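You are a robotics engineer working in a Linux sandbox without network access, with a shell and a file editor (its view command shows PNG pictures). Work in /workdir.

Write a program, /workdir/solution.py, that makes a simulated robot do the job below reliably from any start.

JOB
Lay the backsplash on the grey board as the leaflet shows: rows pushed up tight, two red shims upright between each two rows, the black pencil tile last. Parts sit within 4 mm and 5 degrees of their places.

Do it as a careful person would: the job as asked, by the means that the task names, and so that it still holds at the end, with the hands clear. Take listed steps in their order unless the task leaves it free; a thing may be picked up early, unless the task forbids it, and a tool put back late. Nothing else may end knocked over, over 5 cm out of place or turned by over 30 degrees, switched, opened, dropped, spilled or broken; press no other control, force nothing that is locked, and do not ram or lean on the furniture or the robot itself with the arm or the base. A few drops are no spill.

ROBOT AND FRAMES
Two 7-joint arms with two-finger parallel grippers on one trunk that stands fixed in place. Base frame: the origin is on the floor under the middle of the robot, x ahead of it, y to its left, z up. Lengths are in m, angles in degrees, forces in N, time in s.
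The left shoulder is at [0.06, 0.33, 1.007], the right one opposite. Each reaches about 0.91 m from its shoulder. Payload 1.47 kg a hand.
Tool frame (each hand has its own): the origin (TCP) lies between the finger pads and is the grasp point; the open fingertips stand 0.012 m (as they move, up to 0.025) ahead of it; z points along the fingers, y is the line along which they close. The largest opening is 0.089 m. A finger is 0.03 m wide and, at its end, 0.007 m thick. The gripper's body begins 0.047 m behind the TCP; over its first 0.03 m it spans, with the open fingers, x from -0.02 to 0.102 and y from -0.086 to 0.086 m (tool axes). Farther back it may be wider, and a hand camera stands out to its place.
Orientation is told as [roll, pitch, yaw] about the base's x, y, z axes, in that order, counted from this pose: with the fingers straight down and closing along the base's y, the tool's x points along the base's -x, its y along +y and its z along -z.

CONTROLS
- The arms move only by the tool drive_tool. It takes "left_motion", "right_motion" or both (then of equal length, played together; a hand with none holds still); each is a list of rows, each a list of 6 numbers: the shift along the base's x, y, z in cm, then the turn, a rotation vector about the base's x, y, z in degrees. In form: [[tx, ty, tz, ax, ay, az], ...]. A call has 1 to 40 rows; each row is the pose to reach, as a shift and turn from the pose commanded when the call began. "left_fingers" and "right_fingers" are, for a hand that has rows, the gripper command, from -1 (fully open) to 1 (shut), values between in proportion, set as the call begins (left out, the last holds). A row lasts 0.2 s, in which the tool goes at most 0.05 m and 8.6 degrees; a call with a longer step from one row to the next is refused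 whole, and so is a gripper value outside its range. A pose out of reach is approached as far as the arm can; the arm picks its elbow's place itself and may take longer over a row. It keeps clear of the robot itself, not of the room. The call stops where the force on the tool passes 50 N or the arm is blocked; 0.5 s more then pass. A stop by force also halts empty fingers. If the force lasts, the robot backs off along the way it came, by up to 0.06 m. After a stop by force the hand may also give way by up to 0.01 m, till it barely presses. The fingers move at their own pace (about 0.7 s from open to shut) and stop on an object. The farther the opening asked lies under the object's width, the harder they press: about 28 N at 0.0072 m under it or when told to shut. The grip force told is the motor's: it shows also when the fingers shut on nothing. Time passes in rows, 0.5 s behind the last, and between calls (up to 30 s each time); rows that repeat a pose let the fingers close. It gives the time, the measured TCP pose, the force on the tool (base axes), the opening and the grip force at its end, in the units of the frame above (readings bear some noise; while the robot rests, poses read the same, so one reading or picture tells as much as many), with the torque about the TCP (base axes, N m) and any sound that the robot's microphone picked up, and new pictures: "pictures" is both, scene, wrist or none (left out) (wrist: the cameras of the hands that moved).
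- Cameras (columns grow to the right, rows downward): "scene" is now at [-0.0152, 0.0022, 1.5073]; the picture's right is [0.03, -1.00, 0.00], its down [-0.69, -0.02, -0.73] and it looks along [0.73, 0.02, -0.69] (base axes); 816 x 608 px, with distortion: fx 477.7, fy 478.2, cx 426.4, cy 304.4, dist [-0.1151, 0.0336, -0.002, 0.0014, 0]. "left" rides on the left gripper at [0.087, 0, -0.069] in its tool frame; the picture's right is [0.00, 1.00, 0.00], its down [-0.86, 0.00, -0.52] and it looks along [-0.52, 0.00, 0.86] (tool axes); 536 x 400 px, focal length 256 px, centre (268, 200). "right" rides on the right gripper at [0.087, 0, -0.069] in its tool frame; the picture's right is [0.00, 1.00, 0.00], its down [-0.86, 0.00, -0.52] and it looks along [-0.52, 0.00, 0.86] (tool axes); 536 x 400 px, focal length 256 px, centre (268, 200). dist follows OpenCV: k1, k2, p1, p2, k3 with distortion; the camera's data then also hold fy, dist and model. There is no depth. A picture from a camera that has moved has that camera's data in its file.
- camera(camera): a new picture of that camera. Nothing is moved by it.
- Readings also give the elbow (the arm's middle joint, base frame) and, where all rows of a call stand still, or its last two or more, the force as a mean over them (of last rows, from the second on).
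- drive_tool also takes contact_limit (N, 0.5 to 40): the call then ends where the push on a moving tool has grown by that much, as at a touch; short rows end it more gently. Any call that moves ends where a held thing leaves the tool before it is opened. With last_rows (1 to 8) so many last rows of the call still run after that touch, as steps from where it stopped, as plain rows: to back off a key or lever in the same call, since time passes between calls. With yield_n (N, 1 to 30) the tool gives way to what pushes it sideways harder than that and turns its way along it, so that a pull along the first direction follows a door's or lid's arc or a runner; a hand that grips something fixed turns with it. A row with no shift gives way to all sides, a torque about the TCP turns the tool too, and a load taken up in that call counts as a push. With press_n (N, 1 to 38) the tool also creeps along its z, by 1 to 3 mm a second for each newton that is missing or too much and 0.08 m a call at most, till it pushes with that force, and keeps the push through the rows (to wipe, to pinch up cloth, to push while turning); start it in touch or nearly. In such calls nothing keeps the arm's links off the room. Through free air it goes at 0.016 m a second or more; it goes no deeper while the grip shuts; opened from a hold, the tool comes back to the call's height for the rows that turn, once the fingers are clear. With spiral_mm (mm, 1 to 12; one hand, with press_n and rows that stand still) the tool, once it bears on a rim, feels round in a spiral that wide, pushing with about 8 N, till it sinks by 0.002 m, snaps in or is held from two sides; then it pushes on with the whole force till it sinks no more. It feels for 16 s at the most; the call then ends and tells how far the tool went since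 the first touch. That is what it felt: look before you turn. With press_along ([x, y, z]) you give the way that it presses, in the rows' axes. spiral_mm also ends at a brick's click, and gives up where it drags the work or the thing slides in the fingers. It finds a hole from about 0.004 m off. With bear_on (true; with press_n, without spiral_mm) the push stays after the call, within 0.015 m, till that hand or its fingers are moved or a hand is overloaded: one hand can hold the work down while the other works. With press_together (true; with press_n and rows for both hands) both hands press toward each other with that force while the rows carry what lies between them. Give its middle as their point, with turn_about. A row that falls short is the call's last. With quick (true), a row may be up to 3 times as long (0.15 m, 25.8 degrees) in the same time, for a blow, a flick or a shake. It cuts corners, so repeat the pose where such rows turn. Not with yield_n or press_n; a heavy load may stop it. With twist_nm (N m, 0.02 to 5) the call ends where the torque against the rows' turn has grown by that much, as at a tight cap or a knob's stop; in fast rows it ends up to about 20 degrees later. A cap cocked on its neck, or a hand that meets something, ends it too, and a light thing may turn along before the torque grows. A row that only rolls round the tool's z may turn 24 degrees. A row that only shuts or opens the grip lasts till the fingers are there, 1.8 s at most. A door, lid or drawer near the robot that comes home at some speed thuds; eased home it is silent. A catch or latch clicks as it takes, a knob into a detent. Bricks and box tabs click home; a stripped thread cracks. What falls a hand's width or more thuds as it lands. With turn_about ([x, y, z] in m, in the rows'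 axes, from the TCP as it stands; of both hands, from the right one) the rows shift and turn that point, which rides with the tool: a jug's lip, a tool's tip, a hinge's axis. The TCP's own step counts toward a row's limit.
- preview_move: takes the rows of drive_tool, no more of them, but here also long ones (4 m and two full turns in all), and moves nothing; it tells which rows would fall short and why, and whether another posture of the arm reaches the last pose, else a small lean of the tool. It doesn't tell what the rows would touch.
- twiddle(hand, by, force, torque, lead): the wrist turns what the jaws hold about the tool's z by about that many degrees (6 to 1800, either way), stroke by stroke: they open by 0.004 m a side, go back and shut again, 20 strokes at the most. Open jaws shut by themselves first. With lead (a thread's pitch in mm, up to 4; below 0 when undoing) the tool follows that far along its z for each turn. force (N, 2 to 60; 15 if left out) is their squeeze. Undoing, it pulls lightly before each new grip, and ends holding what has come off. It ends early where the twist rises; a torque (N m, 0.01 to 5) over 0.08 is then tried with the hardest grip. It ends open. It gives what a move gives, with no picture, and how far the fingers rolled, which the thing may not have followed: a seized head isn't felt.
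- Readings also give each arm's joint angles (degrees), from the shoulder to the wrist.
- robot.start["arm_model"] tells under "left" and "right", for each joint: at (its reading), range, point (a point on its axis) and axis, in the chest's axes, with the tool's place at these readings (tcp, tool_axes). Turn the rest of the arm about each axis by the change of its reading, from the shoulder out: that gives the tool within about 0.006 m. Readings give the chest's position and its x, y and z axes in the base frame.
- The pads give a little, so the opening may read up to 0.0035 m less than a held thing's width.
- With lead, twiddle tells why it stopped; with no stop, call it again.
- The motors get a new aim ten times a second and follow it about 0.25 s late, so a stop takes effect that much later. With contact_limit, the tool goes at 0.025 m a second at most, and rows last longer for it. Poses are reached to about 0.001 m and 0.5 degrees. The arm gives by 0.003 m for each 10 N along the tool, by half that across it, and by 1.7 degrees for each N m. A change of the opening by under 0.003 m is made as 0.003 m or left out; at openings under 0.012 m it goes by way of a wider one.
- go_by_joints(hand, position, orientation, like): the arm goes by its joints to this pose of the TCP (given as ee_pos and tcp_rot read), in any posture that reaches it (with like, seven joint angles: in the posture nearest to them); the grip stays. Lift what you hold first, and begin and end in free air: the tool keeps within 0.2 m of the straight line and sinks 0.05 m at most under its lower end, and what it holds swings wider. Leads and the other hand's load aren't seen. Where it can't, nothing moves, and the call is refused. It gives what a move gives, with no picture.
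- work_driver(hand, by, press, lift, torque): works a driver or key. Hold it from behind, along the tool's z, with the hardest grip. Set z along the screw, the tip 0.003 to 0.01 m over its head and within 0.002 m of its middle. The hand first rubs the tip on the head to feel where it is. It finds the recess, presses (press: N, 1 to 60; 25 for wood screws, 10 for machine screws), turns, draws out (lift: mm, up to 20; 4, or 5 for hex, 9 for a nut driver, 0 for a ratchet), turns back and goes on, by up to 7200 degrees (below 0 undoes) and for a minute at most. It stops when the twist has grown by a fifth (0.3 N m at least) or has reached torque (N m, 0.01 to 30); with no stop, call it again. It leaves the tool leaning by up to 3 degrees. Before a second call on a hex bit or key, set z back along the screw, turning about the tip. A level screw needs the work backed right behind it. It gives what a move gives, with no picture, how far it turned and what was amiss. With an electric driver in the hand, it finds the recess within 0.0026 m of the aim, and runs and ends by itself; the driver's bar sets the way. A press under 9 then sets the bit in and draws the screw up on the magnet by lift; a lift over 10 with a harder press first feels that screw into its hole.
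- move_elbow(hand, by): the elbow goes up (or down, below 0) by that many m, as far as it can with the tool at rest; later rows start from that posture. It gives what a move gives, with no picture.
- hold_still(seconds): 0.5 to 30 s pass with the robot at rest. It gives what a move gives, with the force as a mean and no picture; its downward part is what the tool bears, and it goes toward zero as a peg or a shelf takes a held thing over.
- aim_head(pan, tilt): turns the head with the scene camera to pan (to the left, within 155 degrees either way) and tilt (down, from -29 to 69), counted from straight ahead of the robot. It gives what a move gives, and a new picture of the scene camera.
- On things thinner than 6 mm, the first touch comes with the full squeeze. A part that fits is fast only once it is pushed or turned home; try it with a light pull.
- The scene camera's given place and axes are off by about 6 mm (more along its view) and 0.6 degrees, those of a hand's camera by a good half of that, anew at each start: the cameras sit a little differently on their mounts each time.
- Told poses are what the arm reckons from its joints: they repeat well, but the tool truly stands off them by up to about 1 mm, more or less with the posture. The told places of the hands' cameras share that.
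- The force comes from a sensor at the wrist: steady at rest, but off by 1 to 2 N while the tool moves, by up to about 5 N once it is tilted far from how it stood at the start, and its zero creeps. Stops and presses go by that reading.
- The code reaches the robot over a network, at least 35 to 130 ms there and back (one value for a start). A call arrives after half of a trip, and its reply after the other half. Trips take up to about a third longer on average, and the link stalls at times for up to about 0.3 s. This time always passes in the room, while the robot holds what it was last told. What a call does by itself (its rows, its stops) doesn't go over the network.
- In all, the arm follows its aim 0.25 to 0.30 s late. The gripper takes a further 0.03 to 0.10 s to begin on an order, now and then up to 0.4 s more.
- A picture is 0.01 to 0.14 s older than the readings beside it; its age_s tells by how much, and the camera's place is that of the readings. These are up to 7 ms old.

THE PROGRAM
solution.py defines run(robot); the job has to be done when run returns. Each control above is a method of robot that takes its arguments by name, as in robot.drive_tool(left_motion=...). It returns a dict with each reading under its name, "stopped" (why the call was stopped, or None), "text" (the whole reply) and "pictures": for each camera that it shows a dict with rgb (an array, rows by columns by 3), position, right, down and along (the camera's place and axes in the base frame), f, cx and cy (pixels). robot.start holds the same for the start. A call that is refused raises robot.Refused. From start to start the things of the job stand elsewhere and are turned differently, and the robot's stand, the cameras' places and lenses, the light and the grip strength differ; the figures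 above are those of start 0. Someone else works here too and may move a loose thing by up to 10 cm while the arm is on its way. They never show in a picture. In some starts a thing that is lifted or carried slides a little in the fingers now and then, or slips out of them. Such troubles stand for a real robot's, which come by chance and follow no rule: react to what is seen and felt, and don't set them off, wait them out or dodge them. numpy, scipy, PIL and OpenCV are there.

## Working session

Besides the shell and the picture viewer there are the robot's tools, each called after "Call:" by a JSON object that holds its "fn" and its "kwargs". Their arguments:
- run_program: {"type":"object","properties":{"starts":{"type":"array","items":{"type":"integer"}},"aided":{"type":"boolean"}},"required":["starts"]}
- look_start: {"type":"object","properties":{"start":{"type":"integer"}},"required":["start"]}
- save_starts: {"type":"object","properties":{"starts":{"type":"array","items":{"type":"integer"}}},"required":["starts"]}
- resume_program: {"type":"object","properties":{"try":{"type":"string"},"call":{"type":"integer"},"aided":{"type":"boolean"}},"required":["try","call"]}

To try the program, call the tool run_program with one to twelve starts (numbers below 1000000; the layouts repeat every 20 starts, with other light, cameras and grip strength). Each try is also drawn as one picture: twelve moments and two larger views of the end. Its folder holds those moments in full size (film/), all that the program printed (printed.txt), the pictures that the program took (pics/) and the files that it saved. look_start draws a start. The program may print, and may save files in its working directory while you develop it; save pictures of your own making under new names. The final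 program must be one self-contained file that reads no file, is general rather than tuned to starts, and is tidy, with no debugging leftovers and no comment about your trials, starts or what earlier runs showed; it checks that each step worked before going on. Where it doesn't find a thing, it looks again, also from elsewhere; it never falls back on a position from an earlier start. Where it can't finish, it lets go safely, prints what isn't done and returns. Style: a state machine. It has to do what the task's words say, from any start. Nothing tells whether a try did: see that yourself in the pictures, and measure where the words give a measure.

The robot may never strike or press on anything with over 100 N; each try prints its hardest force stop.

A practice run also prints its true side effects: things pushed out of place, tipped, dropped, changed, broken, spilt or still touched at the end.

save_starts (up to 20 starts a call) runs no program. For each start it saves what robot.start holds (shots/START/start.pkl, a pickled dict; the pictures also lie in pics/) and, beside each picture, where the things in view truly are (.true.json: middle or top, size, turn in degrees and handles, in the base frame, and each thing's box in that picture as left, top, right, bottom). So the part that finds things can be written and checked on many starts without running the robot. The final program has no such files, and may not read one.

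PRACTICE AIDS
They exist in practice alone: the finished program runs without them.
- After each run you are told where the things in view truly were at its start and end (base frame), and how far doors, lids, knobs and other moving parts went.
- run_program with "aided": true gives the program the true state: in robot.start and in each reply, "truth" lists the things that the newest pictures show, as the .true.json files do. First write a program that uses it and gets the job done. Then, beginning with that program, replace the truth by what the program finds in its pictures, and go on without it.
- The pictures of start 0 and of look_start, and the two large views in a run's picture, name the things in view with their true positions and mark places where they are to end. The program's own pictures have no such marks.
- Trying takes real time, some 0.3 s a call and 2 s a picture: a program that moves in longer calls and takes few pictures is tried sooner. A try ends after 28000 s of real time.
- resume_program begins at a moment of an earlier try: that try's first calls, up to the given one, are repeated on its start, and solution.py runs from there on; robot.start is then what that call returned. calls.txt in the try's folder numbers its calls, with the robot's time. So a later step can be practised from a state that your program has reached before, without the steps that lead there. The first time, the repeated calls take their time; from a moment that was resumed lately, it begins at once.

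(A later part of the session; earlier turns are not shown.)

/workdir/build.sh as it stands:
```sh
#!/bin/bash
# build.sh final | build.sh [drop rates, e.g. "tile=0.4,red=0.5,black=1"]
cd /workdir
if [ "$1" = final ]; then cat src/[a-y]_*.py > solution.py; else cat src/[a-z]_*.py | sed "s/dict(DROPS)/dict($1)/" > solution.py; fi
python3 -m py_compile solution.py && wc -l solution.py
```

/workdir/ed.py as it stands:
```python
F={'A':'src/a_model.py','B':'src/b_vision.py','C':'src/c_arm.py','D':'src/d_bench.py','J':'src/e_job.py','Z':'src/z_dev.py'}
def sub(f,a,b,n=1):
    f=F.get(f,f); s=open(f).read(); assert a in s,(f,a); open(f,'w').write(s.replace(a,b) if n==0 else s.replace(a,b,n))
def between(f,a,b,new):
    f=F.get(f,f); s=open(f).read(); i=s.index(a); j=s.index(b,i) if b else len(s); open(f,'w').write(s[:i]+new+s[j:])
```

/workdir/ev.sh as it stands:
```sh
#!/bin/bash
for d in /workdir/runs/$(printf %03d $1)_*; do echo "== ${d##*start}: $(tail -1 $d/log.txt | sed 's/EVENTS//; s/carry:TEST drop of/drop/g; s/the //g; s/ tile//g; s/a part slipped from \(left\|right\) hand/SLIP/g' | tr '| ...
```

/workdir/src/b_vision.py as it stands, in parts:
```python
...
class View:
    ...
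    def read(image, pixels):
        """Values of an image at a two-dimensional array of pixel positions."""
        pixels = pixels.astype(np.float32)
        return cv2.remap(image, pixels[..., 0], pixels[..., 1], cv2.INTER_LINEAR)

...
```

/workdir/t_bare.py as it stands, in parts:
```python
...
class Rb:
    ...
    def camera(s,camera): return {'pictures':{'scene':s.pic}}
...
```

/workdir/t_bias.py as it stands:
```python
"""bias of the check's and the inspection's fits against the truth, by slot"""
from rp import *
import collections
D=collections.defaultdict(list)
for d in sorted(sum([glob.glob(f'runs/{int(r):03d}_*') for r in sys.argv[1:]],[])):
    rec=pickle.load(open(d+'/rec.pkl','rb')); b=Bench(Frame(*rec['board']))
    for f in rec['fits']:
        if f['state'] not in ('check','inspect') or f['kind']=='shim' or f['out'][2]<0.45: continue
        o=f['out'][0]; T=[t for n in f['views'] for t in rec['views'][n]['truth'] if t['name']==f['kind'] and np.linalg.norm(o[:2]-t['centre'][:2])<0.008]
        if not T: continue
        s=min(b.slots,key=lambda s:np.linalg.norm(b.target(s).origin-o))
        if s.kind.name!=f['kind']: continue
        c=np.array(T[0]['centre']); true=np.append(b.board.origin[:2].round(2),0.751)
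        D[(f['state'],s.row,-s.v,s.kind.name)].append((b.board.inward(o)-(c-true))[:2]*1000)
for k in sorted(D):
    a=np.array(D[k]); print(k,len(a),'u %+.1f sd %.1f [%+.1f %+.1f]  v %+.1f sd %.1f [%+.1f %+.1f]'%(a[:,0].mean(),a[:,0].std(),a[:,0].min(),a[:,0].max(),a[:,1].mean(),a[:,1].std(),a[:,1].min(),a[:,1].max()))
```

Call:
{"fn": "run_program", "kwargs": {"starts": [46,47,48,49,50,51,52,53], "aided": true}}

```text
start 46: the program ran to its end; ended at 1001 s after 397 calls; force stops 0; side effects: none; picture: runs/032_start46/film.png
truly, at the start (base frame, m): white tile middle [0.497, 0.183, 0.745], turned 0.0 degrees; green tile middle [0.518, -0.338, 0.745], turned 2.0 degrees; blue half tile middle [0.616, -0.332, 0.745], turned -83.0 degrees; green half tile middle [0.582, 0.387, 0.745], turned -17.0 degrees; white tile middle [0.667, 0.264, 0.745], turned 4.0 degrees; white tile middle [0.477, 0.38, 0.745], turned -166.0 degrees; tile shim middle [0.765, 0.312, 0.764], turned -90.0 degrees; tile shim middle [0.765, -0.268, 0.764], turned -90.0 degrees; blue tile middle [0.668, -0.436, 0.745], turned 0.0 degrees; white tile middle [0.52, 0.261, 0.745], turned -9.0 degrees; green half tile middle [0.694, -0.337, 0.745], turned -148.0 degrees; tile shim middle [0.765, 0.25, 0.764], turned -90.0 degrees; tile shim middle [0.765, -0.33, 0.764], turned -90.0 degrees; white half tile middle [0.695, 0.366, 0.745], turned 6.0 degrees; blue tile middle [0.539, -0.476, 0.745], turned -25.0 degrees; white tile middle [0.679, 0.166, 0.745], turned -2.0 degrees
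truly, at the end (base frame, m): white tile middle [0.495, 0.042, 0.756], turned -90.0 degrees; green tile middle [0.495, -0.068, 0.756], turned 90.0 degrees; blue half tile middle [0.495, -0.15, 0.756], turned 0.0 degrees; green half tile middle [0.549, 0.07, 0.756], turned -90.0 degrees; white tile middle [0.604, -0.067, 0.756], turned -90.0 degrees; white tile middle [0.658, -0.121, 0.756], turned 90.0 degrees; tile shim middle [0.576, 0.07, 0.771], turned -90.0 degrees; tile shim middle [0.576, -0.15, 0.771], turned -90.0 degrees; blue tile middle [0.603, 0.043, 0.756], turned 90.0 degrees; white tile middle [0.549, -0.013, 0.756], turned -89.0 degrees; green half tile middle [0.603, -0.15, 0.756], turned -90.0 degrees; tile shim middle [0.522, 0.069, 0.771], turned -90.0 degrees; tile shim middle [0.522, -0.151, 0.771], turned -90.0 degrees; white half tile middle [0.658, 0.07, 0.756], turned -90.0 degrees; blue tile middle [0.657, -0.011, 0.756], turned 90.0 degrees; white tile middle [0.549, -0.123, 0.756], turned -90.0 degrees
The backsplash is laid.
calls 397 t 1000.8 setbacks 0

start 47: the program ran to its end; ended at 1139 s after 458 calls; force stops 0; side effects: none; picture: runs/032_start47/film.png
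truly, at the start (base frame, m): white tile middle [0.434, 0.222, 0.745], turned -4.0 degrees; green tile middle [0.446, -0.262, 0.745], turned 24.0 degrees; blue half tile middle [0.554, -0.255, 0.745], turned 29.0 degrees; green half tile middle [0.553, 0.393, 0.745], turned 16.0 degrees; white tile middle [0.593, 0.314, 0.745], turned 0.0 degrees; white tile middle [0.441, 0.394, 0.745], turned -2.0 degrees; tile shim middle [0.715, 0.362, 0.764], turned -90.0 degrees; tile shim middle [0.715, -0.218, 0.764], turned -90.0 degrees; blue tile middle [0.618, -0.402, 0.745], turned 20.0 degrees; white tile middle [0.465, 0.322, 0.745], turned 0.0 degrees; green half tile middle [0.632, -0.263, 0.745], turned -7.0 degrees; tile shim middle [0.715, 0.3, 0.764], turned -90.0 degrees; tile shim middle [0.715, -0.28, 0.764], turned -90.0 degrees; white half tile middle [0.654, 0.385, 0.745], turned -14.0 degrees; blue tile middle [0.461, -0.367, 0.745], turned 7.0 degrees; white tile middle [0.594, 0.218, 0.745], turned -25.0 degrees
truly, at the end (base frame, m): white tile middle [0.445, 0.093, 0.756], turned -90.0 degrees; green tile middle [0.445, -0.018, 0.756], turned 90.0 degrees; blue half tile middle [0.445, -0.1, 0.756], turned 90.0 degrees; green half tile middle [0.499, 0.12, 0.756], turned -90.0 degrees; white tile middle [0.556, -0.017, 0.756], turned -90.0 degrees; white tile middle [0.608, -0.073, 0.756], turned -90.0 degrees; tile shim middle [0.581, 0.12, 0.771], turned -90.0 degrees; tile shim middle [0.472, -0.1, 0.771], turned -90.0 degrees; blue tile middle [0.607, 0.037, 0.756], turned 90.0 degrees; white tile middle [0.499, 0.038, 0.756], turned -90.0 degrees; green half tile middle [0.553, -0.101, 0.756], turned 90.0 degrees; tile shim middle [0.526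, 0.12, 0.771], turned -90.0 degrees; tile shim middle [0.526, -0.099, 0.771], turned -90.0 degrees; white half tile middle [0.608, 0.12, 0.756], turned -90.0 degrees; blue tile middle [0.553, 0.092, 0.756], turned 90.0 degrees; white tile middle [0.499, -0.072, 0.756], turned -90.0 degrees
The backsplash is laid.
calls 458 t 1138.9 setbacks 3

start 48: the program ran to its end; ended at 1007 s after 405 calls; force stops 0; side effects: none; picture: runs/032_start48/film.png
truly, at the start (base frame, m): white tile middle [0.356, 0.266, 0.745], turned 4.0 degrees; green tile middle [0.358, -0.247, 0.745], turned 5.0 degrees; blue half tile middle [0.46, -0.24, 0.745], turned 0.0 degrees; green half tile middle [0.465, 0.449, 0.745], turned 21.0 degrees; white tile middle [0.481, 0.353, 0.745], turned -1.0 degrees; white tile middle [0.348, 0.483, 0.745], turned -9.0 degrees; tile shim middle [0.615, 0.412, 0.764], turned -90.0 degrees; tile shim middle [0.615, -0.168, 0.764], turned -90.0 degrees; blue tile middle [0.515, -0.321, 0.745], turned 17.0 degrees; white tile middle [0.337, 0.363, 0.745], turned 15.0 degrees; green half tile middle [0.55, -0.236, 0.745], turned 1.0 degrees; tile shim middle [0.615, 0.35, 0.764], turned -90.0 degrees; tile shim middle [0.615, -0.23, 0.764], turned -90.0 degrees; white half tile middle [0.547, 0.459, 0.745], turned -11.0 degrees; blue tile middle [0.353, -0.341, 0.745], turned -30.0 degrees; white tile middle [0.515, 0.258, 0.745], turned 0.0 degrees
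truly, at the end (base frame, m): white tile middle [0.345, 0.141, 0.756], turned -90.0 degrees; green tile middle [0.345, 0.034, 0.756], turned 90.0 degrees; blue half tile middle [0.345, -0.049, 0.756], turned 90.0 degrees; green half tile middle [0.399, 0.169, 0.756], turned -90.0 degrees; white tile middle [0.399, -0.023, 0.756], turned -90.0 degrees; white tile middle [0.453, 0.031, 0.756], turned -91.0 degrees; tile shim middle [0.481, 0.17, 0.771], turned -90.0 degrees; tile shim middle [0.372, -0.049, 0.771], turned -90.0 degrees; blue tile middle [0.453, 0.142, 0.756], turned 90.0 degrees; white tile middle [0.4, 0.086, 0.756], turned -90.0 degrees; green half tile middle [0.453, -0.051, 0.756], turned 0.0 degrees; tile shim middle [0.426, 0.17, 0.771], turned -90.0 degrees; tile shim middle [0.426, -0.049, 0.771], turned -90.0 degrees; white half tile middle [0.508, 0.169, 0.756], turned -90.0 degrees; blue tile middle [0.508, 0.088, 0.756], turned 90.0 degrees; white tile middle [0.508, -0.023, 0.756], turned -90.0 degrees
The backsplash is laid.
calls 405 t 1006.6 setbacks 1

start 49: the program ran to its end; ended at 1110 s after 434 calls; force stops 0; side effects: none; picture: runs/032_start49/film.png
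truly, at the start (base frame, m): white tile middle [0.359, 0.226, 0.745], turned -11.0 degrees; green tile middle [0.359, -0.273, 0.745], turned 6.0 degrees; blue half tile middle [0.463, -0.268, 0.745], turned 15.0 degrees; green half tile middle [0.461, 0.433, 0.745], turned -17.0 degrees; white tile middle [0.527, 0.321, 0.745], turned 0.0 degrees; white tile middle [0.355, 0.4, 0.745], turned 17.0 degrees; tile shim middle [0.615, 0.362, 0.764], turned -90.0 degrees; tile shim middle [0.615, -0.218, 0.764], turned -90.0 degrees; blue tile middle [0.518, -0.397, 0.745], turned 8.0 degrees; white tile middle [0.341, 0.316, 0.745], turned 0.0 degrees; green half tile middle [0.548, -0.281, 0.745], turned 2.0 degrees; tile shim middle [0.615, 0.3, 0.764], turned -90.0 degrees; tile shim middle [0.615, -0.28, 0.764], turned -90.0 degrees; white half tile middle [0.545, 0.418, 0.745], turned 7.0 degrees; blue tile middle [0.357, -0.368, 0.745], turned -20.0 degrees; white tile middle [0.505, 0.23, 0.745], turned -7.0 degrees
truly, at the end (base frame, m): white tile middle [0.345, 0.09, 0.756], turned -90.0 degrees; green tile middle [0.345, -0.018, 0.756], turned 90.0 degrees; blue half tile middle [0.345, -0.1, 0.756], turned 90.0 degrees; green half tile middle [0.399, 0.12, 0.756], turned -90.0 degrees; white tile middle [0.455, -0.018, 0.756], turned -89.0 degrees; white tile middle [0.508, -0.073, 0.756], turned -90.0 degrees; tile shim middle [0.481, 0.12, 0.771], turned -90.0 degrees; tile shim middle [0.372, -0.1, 0.771], turned -90.0 degrees; blue tile middle [0.454, 0.093, 0.756], turned 90.0 degrees; white tile middle [0.399, 0.036, 0.756], turned -89.0 degrees; green half tile middle [0.453, -0.101, 0.756], turned 90.0 degrees; tile shim middle [0.426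, 0.12, 0.771], turned -90.0 degrees; tile shim middle [0.426, -0.1, 0.771], turned -90.0 degrees; white half tile middle [0.508, 0.12, 0.756], turned -90.0 degrees; blue tile middle [0.507, 0.038, 0.756], turned 90.0 degrees; white tile middle [0.399, -0.073, 0.756], turned -90.0 degrees
The backsplash is laid.
calls 434 t 1109.7 setbacks 2

start 50: the program ran to its end; ended at 966 s after 381 calls; force stops 0; side effects: none; picture: runs/032_start50/film.png
truly, at the start (base frame, m): white tile middle [0.437, 0.275, 0.745], turned 12.0 degrees; green tile middle [0.42, -0.245, 0.745], turned 0.0 degrees; blue half tile middle [0.549, -0.244, 0.745], turned 2.0 degrees; green half tile middle [0.549, 0.456, 0.745], turned -12.0 degrees; white tile middle [0.579, 0.363, 0.745], turned 13.0 degrees; white tile middle [0.423, 0.448, 0.745], turned 7.0 degrees; tile shim middle [0.715, 0.412, 0.764], turned -90.0 degrees; tile shim middle [0.715, -0.168, 0.764], turned -90.0 degrees; blue tile middle [0.591, -0.312, 0.745], turned -1.0 degrees; white tile middle [0.449, 0.353, 0.745], turned -3.0 degrees; green half tile middle [0.644, -0.234, 0.745], turned -6.0 degrees; tile shim middle [0.715, 0.35, 0.764], turned -90.0 degrees; tile shim middle [0.715, -0.23, 0.764], turned -90.0 degrees; white half tile middle [0.645, 0.486, 0.745], turned -13.0 degrees; blue tile middle [0.431, -0.36, 0.745], turned 13.0 degrees; white tile middle [0.596, 0.255, 0.745], turned -12.0 degrees
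truly, at the end (base frame, m): white tile middle [0.445, 0.141, 0.756], turned -90.0 degrees; green tile middle [0.445, 0.033, 0.756], turned 90.0 degrees; blue half tile middle [0.445, -0.051, 0.756], turned 90.0 degrees; green half tile middle [0.499, 0.17, 0.756], turned -90.0 degrees; white tile middle [0.499, 0.087, 0.756], turned -89.0 degrees; white tile middle [0.555, 0.032, 0.756], turned -90.0 degrees; tile shim middle [0.581, 0.17, 0.771], turned -90.0 degrees; tile shim middle [0.472, -0.05, 0.771], turned -90.0 degrees; blue tile middle [0.553, 0.143, 0.756], turned 90.0 degrees; white tile middle [0.499, -0.023, 0.756], turned -90.0 degrees; green half tile middle [0.553, -0.051, 0.756], turned 0.0 degrees; tile shim middle [0.526, 0.171, 0.771], turned -90.0 degrees; tile shim middle [0.526, -0.05, 0.771], turned -90.0 degrees; white half tile middle [0.608, 0.17, 0.756], turned -90.0 degrees; blue tile middle [0.607, 0.088, 0.756], turned 90.0 degrees; white tile middle [0.608, -0.022, 0.756], turned -90.0 degrees
The backsplash is laid.
calls 381 t 965.5 setbacks 0

start 51: the program ran to its end; ended at 1340 s after 522 calls; force stops 0; side effects: none; picture: runs/032_start51/film.png
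truly, at the start (base frame, m): white tile middle [0.445, 0.315, 0.745], turned 3.0 degrees; green tile middle [0.443, -0.15, 0.745], turned -24.0 degrees; blue half tile middle [0.561, -0.214, 0.745], turned 3.0 degrees; green half tile middle [0.556, 0.507, 0.745], turned -8.0 degrees; white tile middle [0.589, 0.399, 0.745], turned 1.0 degrees; white tile middle [0.456, 0.53, 0.745], turned -7.0 degrees; tile shim middle [0.715, -0.118, 0.764], turned -90.0 degrees; blue tile middle [0.591, -0.3, 0.745], turned 0.0 degrees; white tile middle [0.458, 0.419, 0.745], turned 19.0 degrees; green half tile middle [0.574, -0.138, 0.745], turned 30.0 degrees; tile shim middle [0.715, 0.4, 0.764], turned -90.0 degrees; tile shim middle [0.715, -0.18, 0.764], turned -90.0 degrees; white half tile middle [0.646, 0.494, 0.745], turned 20.0 degrees; blue tile middle [0.437, -0.295, 0.745], turned 13.0 degrees; white tile middle [0.608, 0.315, 0.745], turned 20.0 degrees; tile shim middle [0.715, 0.338, 0.764], turned -90.0 degrees
truly, at the end (base frame, m): white tile middle [0.445, 0.192, 0.756], turned -90.0 degrees; green tile middle [0.445, 0.083, 0.756], turned 90.0 degrees; blue half tile middle [0.445, 0.001, 0.756], turned 90.0 degrees; green half tile middle [0.499, 0.22, 0.756], turned -90.0 degrees; white tile middle [0.499, 0.028, 0.756], turned -90.0 degrees; white tile middle [0.608, 0.027, 0.756], turned -90.0 degrees; tile shim middle [0.581, 0.219, 0.771], turned 90.0 degrees; tile shim middle [0.472, 0.0, 0.771], turned -90.0 degrees; blue tile middle [0.553, 0.192, 0.756], turned 90.0 degrees; white tile middle [0.499, 0.136, 0.756], turned -90.0 degrees; green half tile middle [0.553, 0.001, 0.756], turned 90.0 degrees; tile shim middle [0.526, 0.219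, 0.771], turned 90.0 degrees; tile shim middle [0.526, 0.0, 0.771], turned -90.0 degrees; white half tile middle [0.608, 0.219, 0.756], turned -90.0 degrees; blue tile middle [0.607, 0.137, 0.756], turned 90.0 degrees; white tile middle [0.554, 0.082, 0.756], turned -90.0 degrees
The backsplash is laid.
calls 522 t 1340.4 setbacks 5

start 52: the program ran to its end; ended at 1065 s after 444 calls; force stops 0; side effects: none; picture: runs/032_start52/film.png
truly, at the start (base frame, m): white tile middle [0.442, 0.287, 0.745], turned 1.0 degrees; green tile middle [0.434, -0.22, 0.745], turned -6.0 degrees; blue half tile middle [0.563, -0.232, 0.745], turned -144.0 degrees; green half tile middle [0.563, 0.429, 0.745], turned -30.0 degrees; white tile middle [0.596, 0.353, 0.745], turned -2.0 degrees; white tile middle [0.458, 0.476, 0.745], turned -2.0 degrees; tile shim middle [0.715, -0.168, 0.764], turned -90.0 degrees; blue tile middle [0.589, -0.35, 0.745], turned 9.0 degrees; white tile middle [0.455, 0.393, 0.745], turned 8.0 degrees; green half tile middle [0.651, -0.255, 0.745], turned -3.0 degrees; tile shim middle [0.715, 0.35, 0.764], turned -90.0 degrees; tile shim middle [0.715, -0.23, 0.764], turned -90.0 degrees; white half tile middle [0.656, 0.48, 0.745], turned 0.0 degrees; blue tile middle [0.433, -0.324, 0.745], turned -38.0 degrees; white tile middle [0.566, 0.265, 0.745], turned -7.0 degrees; tile shim middle [0.715, 0.288, 0.764], turned -90.0 degrees
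truly, at the end (base frame, m): white tile middle [0.445, 0.141, 0.756], turned -90.0 degrees; green tile middle [0.445, 0.034, 0.756], turned 90.0 degrees; blue half tile middle [0.445, -0.051, 0.756], turned -90.0 degrees; green half tile middle [0.499, 0.17, 0.756], turned -90.0 degrees; white tile middle [0.498, 0.086, 0.756], turned -90.0 degrees; white tile middle [0.608, -0.023, 0.756], turned -90.0 degrees; tile shim middle [0.581, 0.17, 0.771], turned -90.0 degrees; tile shim middle [0.472, -0.051, 0.771], turned -90.0 degrees; blue tile middle [0.553, 0.143, 0.756], turned 90.0 degrees; white tile middle [0.553, 0.033, 0.756], turned -90.0 degrees; green half tile middle [0.553, -0.051, 0.756], turned 90.0 degrees; tile shim middle [0.526, 0.169, 0.771], turned -90.0 degrees; tile shim middle [0.526, -0.051, 0.771], turned -90.0 degrees; white half tile middle [0.608, 0.17, 0.756], turned -90.0 degrees; blue tile middle [0.607, 0.089, 0.756], turned 90.0 degrees; white tile middle [0.499, -0.023, 0.756], turned -90.0 degrees
The backsplash is laid.
calls 444 t 1065.3 setbacks 2

start 53: the program ran to its end; ended at 1088 s after 440 calls; force stops 0; side effects: none; picture: runs/032_start53/film.png
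truly, at the start (base frame, m): white tile middle [0.433, 0.223, 0.745], turned -5.0 degrees; green tile middle [0.42, -0.291, 0.745], turned 1.0 degrees; blue half tile middle [0.525, -0.291, 0.745], turned 0.0 degrees; green half tile middle [0.564, 0.417, 0.745], turned -1.0 degrees; white tile middle [0.588, 0.31, 0.745], turned -2.0 degrees; white tile middle [0.441, 0.426, 0.745], turned 8.0 degrees; tile shim middle [0.715, -0.218, 0.764], turned -90.0 degrees; blue tile middle [0.602, -0.374, 0.745], turned 2.0 degrees; white tile middle [0.431, 0.322, 0.745], turned -33.0 degrees; green half tile middle [0.644, -0.297, 0.745], turned -4.0 degrees; tile shim middle [0.715, 0.3, 0.764], turned -90.0 degrees; tile shim middle [0.715, -0.28, 0.764], turned -90.0 degrees; white half tile middle [0.654, 0.419, 0.745], turned 26.0 degrees; blue tile middle [0.475, -0.378, 0.745], turned -27.0 degrees; white tile middle [0.57, 0.215, 0.745], turned -5.0 degrees; tile shim middle [0.715, 0.238, 0.764], turned -90.0 degrees
truly, at the end (base frame, m): white tile middle [0.445, 0.091, 0.756], turned -90.0 degrees; green tile middle [0.445, -0.018, 0.756], turned 90.0 degrees; blue half tile middle [0.445, -0.101, 0.756], turned 90.0 degrees; green half tile middle [0.499, 0.12, 0.756], turned -90.0 degrees; white tile middle [0.5, 0.036, 0.756], turned -89.0 degrees; white tile middle [0.608, -0.073, 0.756], turned -90.0 degrees; tile shim middle [0.581, 0.12, 0.771], turned -90.0 degrees; tile shim middle [0.472, -0.101, 0.771], turned -90.0 degrees; blue tile middle [0.554, 0.092, 0.756], turned 90.0 degrees; white tile middle [0.554, -0.017, 0.756], turned -90.0 degrees; green half tile middle [0.553, -0.1, 0.756], turned 90.0 degrees; tile shim middle [0.526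, 0.12, 0.771], turned -90.0 degrees; tile shim middle [0.526, -0.101, 0.771], turned -90.0 degrees; white half tile middle [0.608, 0.12, 0.756], turned -90.0 degrees; blue tile middle [0.607, 0.038, 0.756], turned 90.0 degrees; white tile middle [0.499, -0.073, 0.756], turned -90.0 degrees
The backsplash is laid.
calls 440 t 1088.2 setbacks 2
```

```bash
cd /workdir && python3 t_fin2.py 32; ./ev.sh 32; python3 t_bias.py 32
```

```text
032_start46 n 16 u -3.0 0.0 v -1.0 1.5 dist 3.4 yaw 1.0 tilt 0.0
032_start47 n 16 u -3.0 1.0 v -1.0 1.0 dist 3.0 yaw 0.0 tilt 0.0
032_start48 n 16 u -2.0 0.0 v -1.5 1.5 dist 2.5 yaw 1.0 tilt 0.0
032_start49 n 16 u -3.0 0.0 v -2.5 0.5 dist 3.0 yaw 1.0 tilt 0.0
032_start50 n 16 u -3.0 0.0 v -1.5 1.0 dist 3.0 yaw 1.0 tilt 0.0
032_start51 n 16 u -3.0 0.0 v -1.5 1.0 dist 3.0 yaw 0.0 tilt 0.0
032_start52 n 16 u -3.0 0.0 v -1.5 1.5 dist 3.4 yaw 0.0 tilt 0.0
032_start53 n 16 u -3.0 0.0 v -1.5 0.5 dist 3.0 yaw 1.0 tilt 0.0
0 end 16 u mean 0.00 sd 0.00 min -0.0 max 0.0 v rms 1.15 max 2.5 dist max 2.5
0 mid 8 u mean 0.00 sd 0.00 min -0.0 max 0.0 v rms 0.87 max 1.5 dist max 1.5
1 end 16 u mean -1.00 sd 0.00 min -1.0 max -1.0 v rms 0.43 max 1.0 dist max 1.4
1 mid 8 u mean -0.87 sd 0.60 min -2.0 max 0.0 v rms 1.22 max 1.5 dist max 2.5
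1 shim 9 u mean -0.50 sd 0.00 min -0.5 max -0.5 v rms 0.75 max 1.0 dist max 1.1
2 end 16 u mean -1.87 sd 0.33 min -2.0 max -1.0 v rms 0.71 max 1.0 dist max 2.2
2 mid 8 u mean -0.75 sd 0.97 min -2.0 max 1.0 v rms 0.71 max 1.5 dist max 2.5
2 shim 16 u mean -1.50 sd 0.00 min -1.5 max -1.5 v rms 0.66 max 1.0 dist max 1.8
3 end 16 u mean -2.00 sd 0.00 min -2.0 max -2.0 v rms 0.61 max 1.5 dist max 2.5
3 mid 8 u mean -2.87 sd 0.33 min -3.0 max -2.0 v rms 0.87 max 1.5 dist max 3.4
3 shim 7 u mean -1.50 sd 0.00 min -1.5 max -1.5 v rms 0.38 max 1.0 dist max 1.8
[2.2 2.5 2.5 2.5 2.5 3.  3.  3.  3.  3.  3.4 3.4]
== 46:  354:SHIFT|367:SHIFT|
== 47:  196:carry:SLIP|223:SHIFT|295:carry:SLIP|309:carry:SLIP|336:SHIFT|354:SHIFT|414:CENTRE|424:FREE|453:CENTRE|
== 48:  93:SHIFT|111:carry:SLIP|373:SHIFT|
== 49:  92:SHIFT|200:carry:SLIP|214:FREE|224:PARK|392:carry:SLIP|406:CENTRE|
== 50:  36:SHIFT|99:SHIFT|
== 51:  93:SHIFT|222:carry:SLIP|237:park:SLIP|253:PARK|272:STAND_UP|338:carry:SLIP|387:carry:SLIP|404:PARK|410:stand_up:fingers missed shim|426:PARK|442:STAND_UP|498:FREE|
== 52:  24:carry:SLIP|42:PARK|115:SHIFT|222:SHIFT|241:SHIFT|247:SHIFT|306:carry:SLIP|(moreSHIFT )| 365:SHIFT|
== 53:  50:SHIFT|87:carry:SLIP|114:SHIFT|132:carry:SLIP|148:PARK|244:SHIFT|263:SHIFT|335:SHIFT|
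('check', 0, -0.0825, 'white tile') 58 u -0.3 sd 0.4 [-1.2 +0.7]  v +0.5 sd 0.6 [-0.6 +1.9]
('check', 0, 0.0275, 'green tile') 58 u +0.2 sd 0.5 [-0.9 +1.0]  v -0.4 sd 0.7 [-1.9 +0.7]
('check', 0, 0.11, 'blue half tile') 58 u +0.5 sd 0.6 [-1.0 +1.6]  v +0.6 sd 0.6 [-0.7 +2.2]
('check', 1, -0.11, 'green half tile') 49 u +0.2 sd 0.5 [-0.9 +1.4]  v +0.4 sd 0.4 [-0.3 +1.5]
('check', 1, -0.0275, 'white tile') 47 u -0.0 sd 0.6 [-1.1 +1.0]  v +0.5 sd 0.5 [-0.6 +1.4]
('check', 1, 0.0825, 'white tile') 49 u +0.1 sd 0.5 [-0.8 +0.9]  v +0.5 sd 0.4 [-0.2 +1.9]
('check', 2, -0.0825, 'blue tile') 39 u +0.1 sd 0.7 [-1.2 +1.3]  v +0.3 sd 0.7 [-0.8 +2.1]
('check', 2, 0.0275, 'white tile') 37 u +0.3 sd 0.6 [-0.8 +1.4]  v +0.5 sd 0.4 [-0.1 +1.1]
('check', 2, 0.11, 'green half tile') 39 u +0.7 sd 0.7 [-0.6 +2.0]  v +0.9 sd 0.5 [-0.2 +1.8]
('check', 3, -0.11, 'white half tile') 27 u +0.1 sd 0.7 [-1.0 +1.2]  v +0.4 sd 0.5 [-0.4 +1.3]
('check', 3, -0.0275, 'blue tile') 24 u -0.5 sd 0.6 [-1.3 +0.7]  v -0.2 sd 0.5 [-1.0 +0.7]
('check', 3, 0.0825, 'white tile') 24 u -0.3 sd 0.8 [-1.7 +1.4]  v +0.3 sd 0.5 [-0.4 +1.2]
('inspect', 0, -0.0825, 'white tile') 9 u +0.1 sd 0.7 [-1.1 +1.5]  v +0.3 sd 0.4 [-0.3 +0.8]
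('inspect', 0, 0.0275, 'green tile') 8 u +0.4 sd 0.6 [-0.8 +1.4]  v -0.3 sd 0.6 [-0.9 +0.8]
('inspect', 0, 0.11, 'blue half tile') 9 u +0.0 sd 0.7 [-1.7 +0.7]  v +0.7 sd 0.6 [-0.2 +1.4]
('inspect', 1, -0.11, 'green half tile') 14 u -0.0 sd 0.8 [-1.4 +1.5]  v -0.1 sd 0.6 [-1.4 +0.7]
('inspect', 1, -0.0275, 'white tile') 8 u -0.1 sd 0.8 [-1.1 +1.1]  v +0.3 sd 0.5 [-0.3 +1.1]
('inspect', 1, 0.0825, 'white tile') 8 u -0.6 sd 0.8 [-1.9 +0.6]  v +0.2 sd 0.5 [-0.5 +1.0]
('inspect', 2, -0.0825, 'blue tile') 8 u +0.7 sd 0.5 [-0.6 +1.1]  v -0.4 sd 0.6 [-1.5 +0.7]
('inspect', 2, 0.0275, 'white tile') 12 u -0.1 sd 0.9 [-1.5 +1.3]  v +0.2 sd 0.6 [-0.5 +1.4]
('inspect', 2, 0.11, 'green half tile') 10 u -0.1 sd 0.8 [-1.8 +0.9]  v +1.0 sd 0.5 [+0.2 +1.7]
('inspect', 3, -0.11, 'white half tile') 11 u +0.2 sd 0.4 [-0.3 +0.8]  v -0.0 sd 0.7 [-1.2 +1.1]
('inspect', 3, -0.0275, 'blue tile') 10 u +0.3 sd 0.6 [-1.1 +0.9]  v -0.5 sd 0.7 [-1.6 +0.2]
('inspect', 3, 0.0825, 'white tile') 11 u -0.2 sd 0.8 [-1.6 +0.8]  v -0.3 sd 0.9 [-1.3 +1.5]
```

```bash
cd /workdir && cat runs/029_start113/printed.txt; ls runs/029_start113; sed -n 270,345p runs/029_start113/calls.txt | cut -c1-220
```

```text
Setback in SET_DOWN: the white tile does not go into its place
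Setback in APPROACH: the white tile is not where it was
Setback in CARRY: the left arm fell short of its aim
Setback in RECOVER: the left arm fell short of its aim
The backsplash is laid.
calls.txt
film
film.png
pics
printed.txt
solution.py
270 680.9 s drive_tool
271 682.9 s drive_tool
272 684.5 s drive_tool
273 686.2 s drive_tool
274 690.7 s drive_tool
275 692.3 s drive_tool
276 693.6 s drive_tool
277 695.6 s drive_tool
278 699.7 s drive_tool
279 701.4 s drive_tool
280 706.3 s drive_tool
281 711.2 s drive_tool
282 712.4 s drive_tool
283 714.5 s drive_tool
284 718.8 s drive_tool
285 720.5 s drive_tool
286 721.9 s drive_tool
287 723.8 s drive_tool
288 728.7 s drive_tool
289 732.6 s drive_tool
290 734.3 s drive_tool
291 736.2 s drive_tool
292 738.1 s drive_tool
293 744.3 s drive_tool
294 745.6 s drive_tool
295 746.8 s drive_tool
296 749.7 s drive_tool
297 751.2 s drive_tool
298 753.4 s drive_tool
299 755.1 s drive_tool
300 756.8 s drive_tool
301 761.3 s drive_tool
302 762.5 s drive_tool
303 765.8 s drive_tool
304 767.4 s drive_tool
305 768.7 s drive_tool
306 770.4 s drive_tool
307 774.3 s drive_tool
308 775.6 s drive_tool
309 778.9 s drive_tool
310 779.0 s camera
311 782.4 s drive_tool
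312 784.3 s drive_tool
313 786.6 s drive_tool
314 791.0 s drive_tool
315 792.9 s drive_tool
316 797.7 s drive_tool
317 802.4 s drive_tool
318 803.6 s drive_tool
319 806.9 s drive_tool
320 808.6 s drive_tool
321 809.9 s drive_tool
322 811.5 s drive_tool
323 812.8 s drive_tool
324 814.7 s drive_tool
325 819.6 s drive_tool
326 822.9 s drive_tool
327 825.0 s drive_tool
328 826.9 s drive_tool
329 828.6 s drive_tool
330 837.1 s drive_tool
331 838.2 s drive_tool
332 843.7 s drive_tool
333 846.3 s go_by_joints
334 850.1 s drive_tool
335 853.0 s drive_tool
336 857.6 s drive_tool
337 859.3 s drive_tool
338 860.5 s drive_tool
339 861.9 s drive_tool
340 863.2 s drive_tool
341 864.9 s drive_tool
342 866.8 s drive_tool
343 868.5 s drive_tool
344 875.9 s drive_tool
345 877.2 s drive_tool
```

```bash
cd /workdir && cp solution.py /tmp/dev_solution.py && cat > solution.py <<'EOF'
def run(robot):
    s = robot.start
    print(s["text"][:1500])
    for k in ("left_ee_pos", "left_tcp_rot", "left_joint angles", "left_grip_width", "left_ft_force", "stopped"):
        print(k, s[k])
    robot.camera(camera="scene")
EOF
```

```text
(no output)
```

Call:
{"fn": "resume_program", "kwargs": {"try": "029_start113", "call": 330}}

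```text
start 113: the program ran to its end; ended at 837 s after 1 calls; force stops 0; side effects: bs tile00 is still touched; picture: runs/033_start113/film.png
truly, at the start (base frame, m): white tile middle [0.433, 0.223, 0.745], turned -5.0 degrees; green tile middle [0.42, -0.291, 0.745], turned 1.0 degrees; blue half tile middle [0.525, -0.291, 0.745], turned 0.0 degrees; green half tile middle [0.564, 0.417, 0.745], turned -1.0 degrees; white tile middle [0.588, 0.31, 0.745], turned -2.0 degrees; white tile middle [0.441, 0.426, 0.745], turned 8.0 degrees; tile shim middle [0.715, 0.362, 0.764], turned -90.0 degrees; tile shim middle [0.715, -0.218, 0.764], turned -90.0 degrees; blue tile middle [0.602, -0.374, 0.745], turned 2.0 degrees; white tile middle [0.431, 0.322, 0.745], turned -33.0 degrees; green half tile middle [0.644, -0.297, 0.745], turned -4.0 degrees; tile shim middle [0.715, 0.3, 0.764], turned -90.0 degrees; tile shim middle [0.715, -0.28, 0.764], turned -90.0 degrees; white half tile middle [0.654, 0.419, 0.745], turned 26.0 degrees; blue tile middle [0.475, -0.378, 0.745], turned -27.0 degrees; white tile middle [0.57, 0.215, 0.745], turned -5.0 degrees
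truly, at the end (base frame, m): white tile middle [0.615, -0.034, 0.808], turned -89.0 degrees; green tile middle [0.445, -0.016, 0.756], turned 90.0 degrees; blue half tile middle [0.445, -0.1, 0.756], turned 90.0 degrees; green half tile middle [0.499, 0.119, 0.756], turned -90.0 degrees; white tile middle [0.499, -0.073, 0.756], turned -90.0 degrees; white tile middle [0.555, -0.017, 0.756], turned -90.0 degrees; tile shim middle [0.715, 0.362, 0.764], turned -90.0 degrees; tile shim middle [0.472, -0.101, 0.771], turned -90.0 degrees; blue tile middle [0.553, 0.093, 0.756], turned 90.0 degrees; white tile middle [0.499, 0.036, 0.756], turned -90.0 degrees; green half tile middle [0.553, -0.099, 0.756], turned 90.0 degrees; tile shim middle [0.526, 0.12, 0.771], turned -90.0 degrees; tile shim middle [0.526, -0.101, 0.771], turned -90.0 degrees; white half tile middle [0.614, 0.118, 0.756], turned -90.0 degrees; blue tile middle [0.475, -0.378, 0.745], turned -27.0 degrees; white tile middle [0.445, 0.091, 0.756], turned -90.0 degrees
t: 837.1
left_ee_pos: [0.616, -0.0308, 0.8286]
left_tcp_rot: [0.3, 0.0, 90.4]
left_ft_force: [-0.6, 0.0, -0.8]
left_moment: [0.01, -0.09, 0.01]
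left_grip_width: 0.0501
left_gripper_force: 22.2
left_joint angles: [175.3, -83.5, -88.0, 66.5, -84.6, 94.6, -27.4]
left_elbow: [0.3542, 0.3021, 1.042]
left hand out of reach, approached as far as the arm can: row 39 (row 39: joint 1 at its end (1 is at the shoulder); short by 0.009 m and 0.0 degrees)
right_ee_pos: [0.2998, -0.42, 1.0196]
right_tcp_rot: [-0.4, -0.1, -179.9]
right_ft_force: [0.1, 0.5, 0.4]
right_moment: [-0.05, 0.03, -0.01]
right_grip_width: 0.0
right_gripper_force: 17.7
right_joint angles: [9.5, -49.0, -21.2, 144.6, -15.7, 82.9, -2.9]
right_elbow: [-0.1231, -0.3798, 1.2361]
left joints allow a turn about the tool's z of: [140.0, -200.0]
chest position: [-0.0002, 0.0, 1.0071]
chest axes: [[1.0, 0.0, 0.0], [0.0, 1.0, 0.0], [0.0, 0.0, 1.0]]
head pan, tilt: [0.0, 55.0]
left_ee_pos [0.616, -0.0308, 0.8286]
left_tcp_rot [0.3, 0.0, 90.4]
left_joint angles [175.3, -83.5, -88.0, 66.5, -84.6, 94.6, -27.4]
left_grip_width 0.0501
left_ft_force [-0.6, 0.0, -0.8]
stopped None
```

```bash
cd /workdir && cp /tmp/dev_solution.py solution.py && cat > t_drift.py <<'EOF'
import re,glob,sys,numpy as np
rows=[]
for d in sorted(sum([glob.glob(f'runs/{int(r):03d}_*') for r in sys.argv[1:]],[])):
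    try: L=open(d+'/log.txt').read().split('\n')
    except: continue
    st=None; last={}
    for l in L:
        m=re.match(r'([A-Z_]+) \[(.*)\]',l)
        if m: st=m.group(1); sl=m.group(2); continue
        m=re.match(r'\s+#(\d+) t\S+ (\S+) (.) n(\d+) uvh\[(.*?)\] rot\[(.*?)\].* j\[(.*?)\]',l)
        if m:
            j=np.array(m.group(7).split(),int); s=m.group(3); p=np.array(m.group(5).split(),float)
            if max(abs(j[0]),abs(j[2]))>125: rows.append((d[5:],m.group(1),st,sl,s,p.round(),j,last.get(s)))
            last[s]=(p.round(),j)
print(len(rows))
prev=None
for r in rows:
    if prev!=(r[0],r[3]): print(*r)
    prev=(r[0],r[3])
EOF
python3 t_drift.py 25 26 27 30 32 | cut -c1-260 | head -50; python3 -c "
import pickle,glob
s=pickle.load(open(glob.glob('shots/*/start.pkl')[0],'rb'))
print([j['range'] for j in s['arm_model']['left']['joints']] if 'joints' in s['arm_model']['left'] else s['arm_model']['left'])"
```

```text
118
025_start31 31 APPROACH white tile of row 1 at +82 mm r [-120. -530.  270.] [-140   63  143  143  -33   94   19] (array([  36., -109.,   86.]), array([-13,  32,  58, 115, -34,  52, -26]))
025_start31 124 CHECK white tile of row 2 at +28 mm l [150.   0. 130.] [-115  -30  131  103   26   59    6] (array([-13., -59., 100.]), array([-38, -15,  82, 150, -20,  14,  65]))
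025_start31 212 APPROACH blue tile of row 3 at +82 mm r [ 171. -409.   79.] [ 131  -28 -126  121  -38   38   31] (array([-120., -530.,  269.]), array([ 35, -60, -36, 143, -30,  92,  15]))
025_start32 139 APPROACH white tile of row 2 at +28 mm l [175. 290.  78.] [-127  -42  116  110   46   58  -33] (array([ 10.,   0., 130.]), array([-50, -43,  86, 136,  50,  45,   4]))
025_start33 60 APPROACH white tile of row 1 at +82 mm r [-122. -430.  269.] [-144   61  144  143  -31   92   15] (array([  36., -110.,   86.]), array([-37,  24,  69, 128, -31,  47, -38]))
025_start33 288 APPROACH white half tile of row 4 at +110 mm l [235. 410.  78.] [ 132  -46 -130   92  -39   61   41] (array([-118.,  410.,  269.]), array([ 35, -61, -35, 143, -30,  92,  16]))
025_start34 10 CALIBRATE None l [-58. 502. 269.] [-125   74  139  141  -41  104   30] (array([70., 90., 24.]), array([-11,  36,  54, 121, -43,  45,  71]))
025_start35 248 PUSH green half tile of row 3 at -110 mm l [-71. 410. 269.] [ 130   49 -160  145   16   83  -39] (array([186.,  83.,  74.]), array([ 72,  38, -54, 106,  38,  55,   0]))
025_start36 12 CALIBRATE None r [130.  -0. 180.] [-104  -20  144  105   29   52  -64] (array([110.,  -0., 190.]), array([-68, -26, 115, 111,  10,  45,  46]))
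025_start37 5 CALIBRATE None l [130.   0. 181.] [-106  -20  145  105   28   52  -65] (array([110.,  -0., 189.]), array([-71, -24, 117, 111,   8,  45,  46]))
025_start38 12 CALIBRATE None r [131.  -1. 180.] [-95 -15 133 113  30  51 -68] (array([110.,   0., 190.]), array([-60, -17, 108, 120,   2,  42,  49]))
026_start34 10 CALIBRATE None l [-58. 502. 269.] [-125   74  139  141  -41  104   30] (array([70., 90., 24.]), array([-11,  36,  54, 121, -43,  44,  71]))
026_start34 504 PUSH pencil tile of row 5 at +0 mm r [250.   1.  78.] [-123  -44  135   90   35   60    3] (array([ 10.,  -0., 130.]), array([-20, -26,  62, 150,  24,  34,  23]))
027_start34 10 CALIBRATE None l [-58. 501. 269.] [-126   73  139  141  -40  104   29] (array([70., 90., 24.]), array([-11,  36,  54, 122, -42,  44,  70]))
027_start43 53 APPROACH green tile of row 1 at -28 mm l [-117.  510.  269.] [-136   66  142  142  -35   96   21] (array([36., 82., 86.]), array([-17,  38,  65, 113, -42,  57, -21]))
027_start43 307 APPROACH white half tile of row 4 at +110 mm l [213. 382.  78.] [ 139  -42 -126  100  -40   58   33] (array([-116.,  510.,  270.]), array([ 38, -62, -36, 143, -32,  93,  17]))
027_start43 340 APPROACH blue tile of row 4 at +28 mm l [-117.  511.  270.] [-139   64  142  142  -34   95   19] (array([194., -82.,  90.]), array([ 14,  68,  53,  55, -37,  59, -38]))
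027_start45 283 STAND_UP None r [ 248. -228.   83.] [ 150  -41 -140  102  -61   27   47] (array([-171., -381.,  270.]), array([ 38, -62, -37, 143, -32,  93,  17]))
030_start110 360 APPROACH shim of row 4 at -110 mm r [ 294. -352.   89.] [ 154  -54 -132   72  -40   70   23] (array([-122., -480.,  269.]), array([ 36, -60, -36, 143, -31,  92,  15]))
030_start113 263 APPROACH shim of row 3 at +110 mm l [293. 290.  92.] [ 145  -49 -129   88  -46   54   28] (array([-119.,  411.,  270.]), array([ 38, -62, -36, 143, -31,  93,  16]))
032_start46 283 APPROACH blue tile of row 4 at +28 mm l [-168.  461.  269.] [-132   69  140  142  -37   99   24] (array([195., -82.,  90.]), array([  1,  77,  70,  55, -49,  60, -43]))
032_start47 217 SHIFT white tile of row 3 at -28 mm l [-119.  410.  269.] [-136   66  142  142  -35   96   21] (array([141., -28.,  86.]), array([ -8,  53,  61,  88, -49,  68, -28]))
032_start48 13 CALIBRATE None r [130.   0. 180.] [-96 -15 134 112  29  51 -67] (array([109.,   0., 189.]), array([-61, -17, 109, 119,   2,  42,  49]))
032_start48 251 APPROACH shim of row 3 at +110 mm l [293. 289.  92.] [ 127  -32 -124  115  -39   42   25] (array([-20., 361., 270.]), array([ 36, -60, -36, 143, -30,  92,  16]))
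032_start53 95 CHECK green half tile of row 2 at +110 mm l [150.  -0. 130.] [-112  -40  132   89   31   66   14] (array([ 43., 311., 100.]), array([-22, -11,  34, 162,  42,   1, -29]))
{'at': [26.6, -3.05, 3.99, 117.72, 0.23, 65.33, -149.51], 'range': [[-175.0, 175.0], [-116.0, 118.0], [-175.0, 175.0], [-3.0, 181.0], [-175.0, 175.0], [-95.0, 178.0], [-175.0, 175.0]], 'point': [[0.06, 0.33, 0.0], [0.06, 0.33, 0.0], [0.046, 0.337, 0.2926], [0.0912, 0.3103, 0.2954], [0.3871, 0.1357, 0.2228], [0.3871, 0.1357, 0.2228], [0.4526, 0.0971, 0.1258]], 'axis': [[0.0, 0.0, -1.0], [0.4478, 0.8941, 0.0], [0.0476, -0.0239, -0.9986], [0.5089, 0.8608, 0.0037], [-0.783, 0.4611, 0.4175], [0.5074, 0.8617, 0.0001], [0.0, -0.0001, 1.0]], 'slides': [False, False, False, False, False, False, False], 'tcp': [0.4526, 0.0972, -0.024], 'tool_axes': [[-1.0, 0.0001, 0.0], [0.0001, 1.0, 0.0001], [0.0, 0.0001, -1.0]]}
```

```bash
cd /workdir && cat > t_drift2.py <<'EOF'
import re,glob,sys,numpy as np,collections
D=collections.defaultdict(list); C=[]
for d in sorted(sum([glob.glob(f'runs/{int(r):03d}_*') for r in sys.argv[1:]],[])):
    try: L=open(d+'/log.txt').read().split('\n')
    except: continue
    st=None; last={}
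    for l in L:
        m=re.match(r'([A-Z_]+) \[(.*)\]',l)
        if m: st=m.group(1); sl=m.group(2); continue
        m=re.match(r'\s+#(\d+) t\S+ (\S+) (.) n(\d+) uvh\[(.*?)\] rot\[(.*?)\].* j\[(.*?)\]',l)
        if m:
            j=np.array(m.group(7).split(),int); s=m.group(3); p=np.array(m.group(5).split(),float)
            if s in last and abs(last[s][0][2]-269)<3 and abs(p[2]-269)>5:
                D[(last[s][2],int(last[s][1][0]//10*10))].append((j[0],j[2]))
            if st=='CARRY' and s in last: C.append((*last[s][1][[0,2]],*j[[0,2]],last[s][0][0],last[s][0][1],p[0],p[1]))
            last[s]=(p.round(),j,m.group(2))
for k in sorted(D):
    a=np.array(D[k]); print(k,len(a),'j1',np.percentile(a[:,0],[0,10,50,90,100]),'j3',np.percentile(a[:,1],[0,10,50,90,100]))
C=np.array(C); print(len(C)); m=abs(C[:,:4]).max(1); print(C[np.argsort(-m)[:14]].astype(int))
EOF
python3 t_drift2.py 25 26 27 30 32
```

```text
('drive', -40) 59 j1 [-106.   -33.2  -22.    -1.8    6. ] j3 [  9.   22.8  39.   49.8 123. ]
('drive', -30) 71 j1 [-85. -25. -10.   6.  29.] j3 [  2.  11.  27.  43. 123.]
('drive', -20) 112 j1 [-83.  -12.   -0.5  13.9  21. ] j3 [-10.   -2.7  14.   30.9 121. ]
('drive', -10) 108 j1 [-29.  -2.   8.  18.  23.] j3 [-43.   -7.6   5.5  21.   50. ]
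('drive', 0) 75 j1 [ 3.  6. 20. 28. 39.] j3 [-41.  -21.6  -5.    7.   31. ]
('drive', 10) 41 j1 [10. 17. 28. 37. 67.] j3 [-92. -36. -17.  -8.   8.]
('drive', 20) 26 j1 [11.  23.  33.  43.5 53. ] j3 [-52.  -40.  -31.  -17.5 -15. ]
('drive', 30) 19 j1 [ 36.  40.  56. 146. 154.] j3 [-140.  -130.4  -44.   -28.8  -28. ]
('go_by', -20) 65 j1 [-84.  -13.6  -6.    7.   21. ] j3 [  4.   6.  27.  40. 121.]
612
[[ 139 -136  175  -90  170 -410  145    3]
 [ 143 -132  169 -117  214  382  195  109]
 [ 150 -123  162 -115  294 -352  162 -109]
 [ 135 -134  152 -112  235  409  194  109]
 [ 148 -121  140 -105  296  290  108  110]
 [-131  122 -102  127  174  290   86   26]
 [ 126 -117  111  -85  295  291  107  110]
 [  -3   72    1   72  196  -65  195  -82]
 [ -21    6   -3   72   10  421  195  -65]
 [ -41   71    7   45   15  293   86   26]
 [ -33   51  -31   71  294 -292  107 -110]
 [ -31   48  -30   69  296 -290  107 -110]
 [ -42   42  -48   68  296 -289  107 -110]
 [  44  -55   68  -36   27  395  140  -28]]
```

```bash
cd /workdir && PYTHONPATH=. python3 -c "
from ed import *
sub('C','self.bent_back or self.drift > 40','self.bent_back or self.drift > 25')" && ./build.sh "tile=0.15,red=0.4,black=0.5"
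```

```text
1862 solution.py
```

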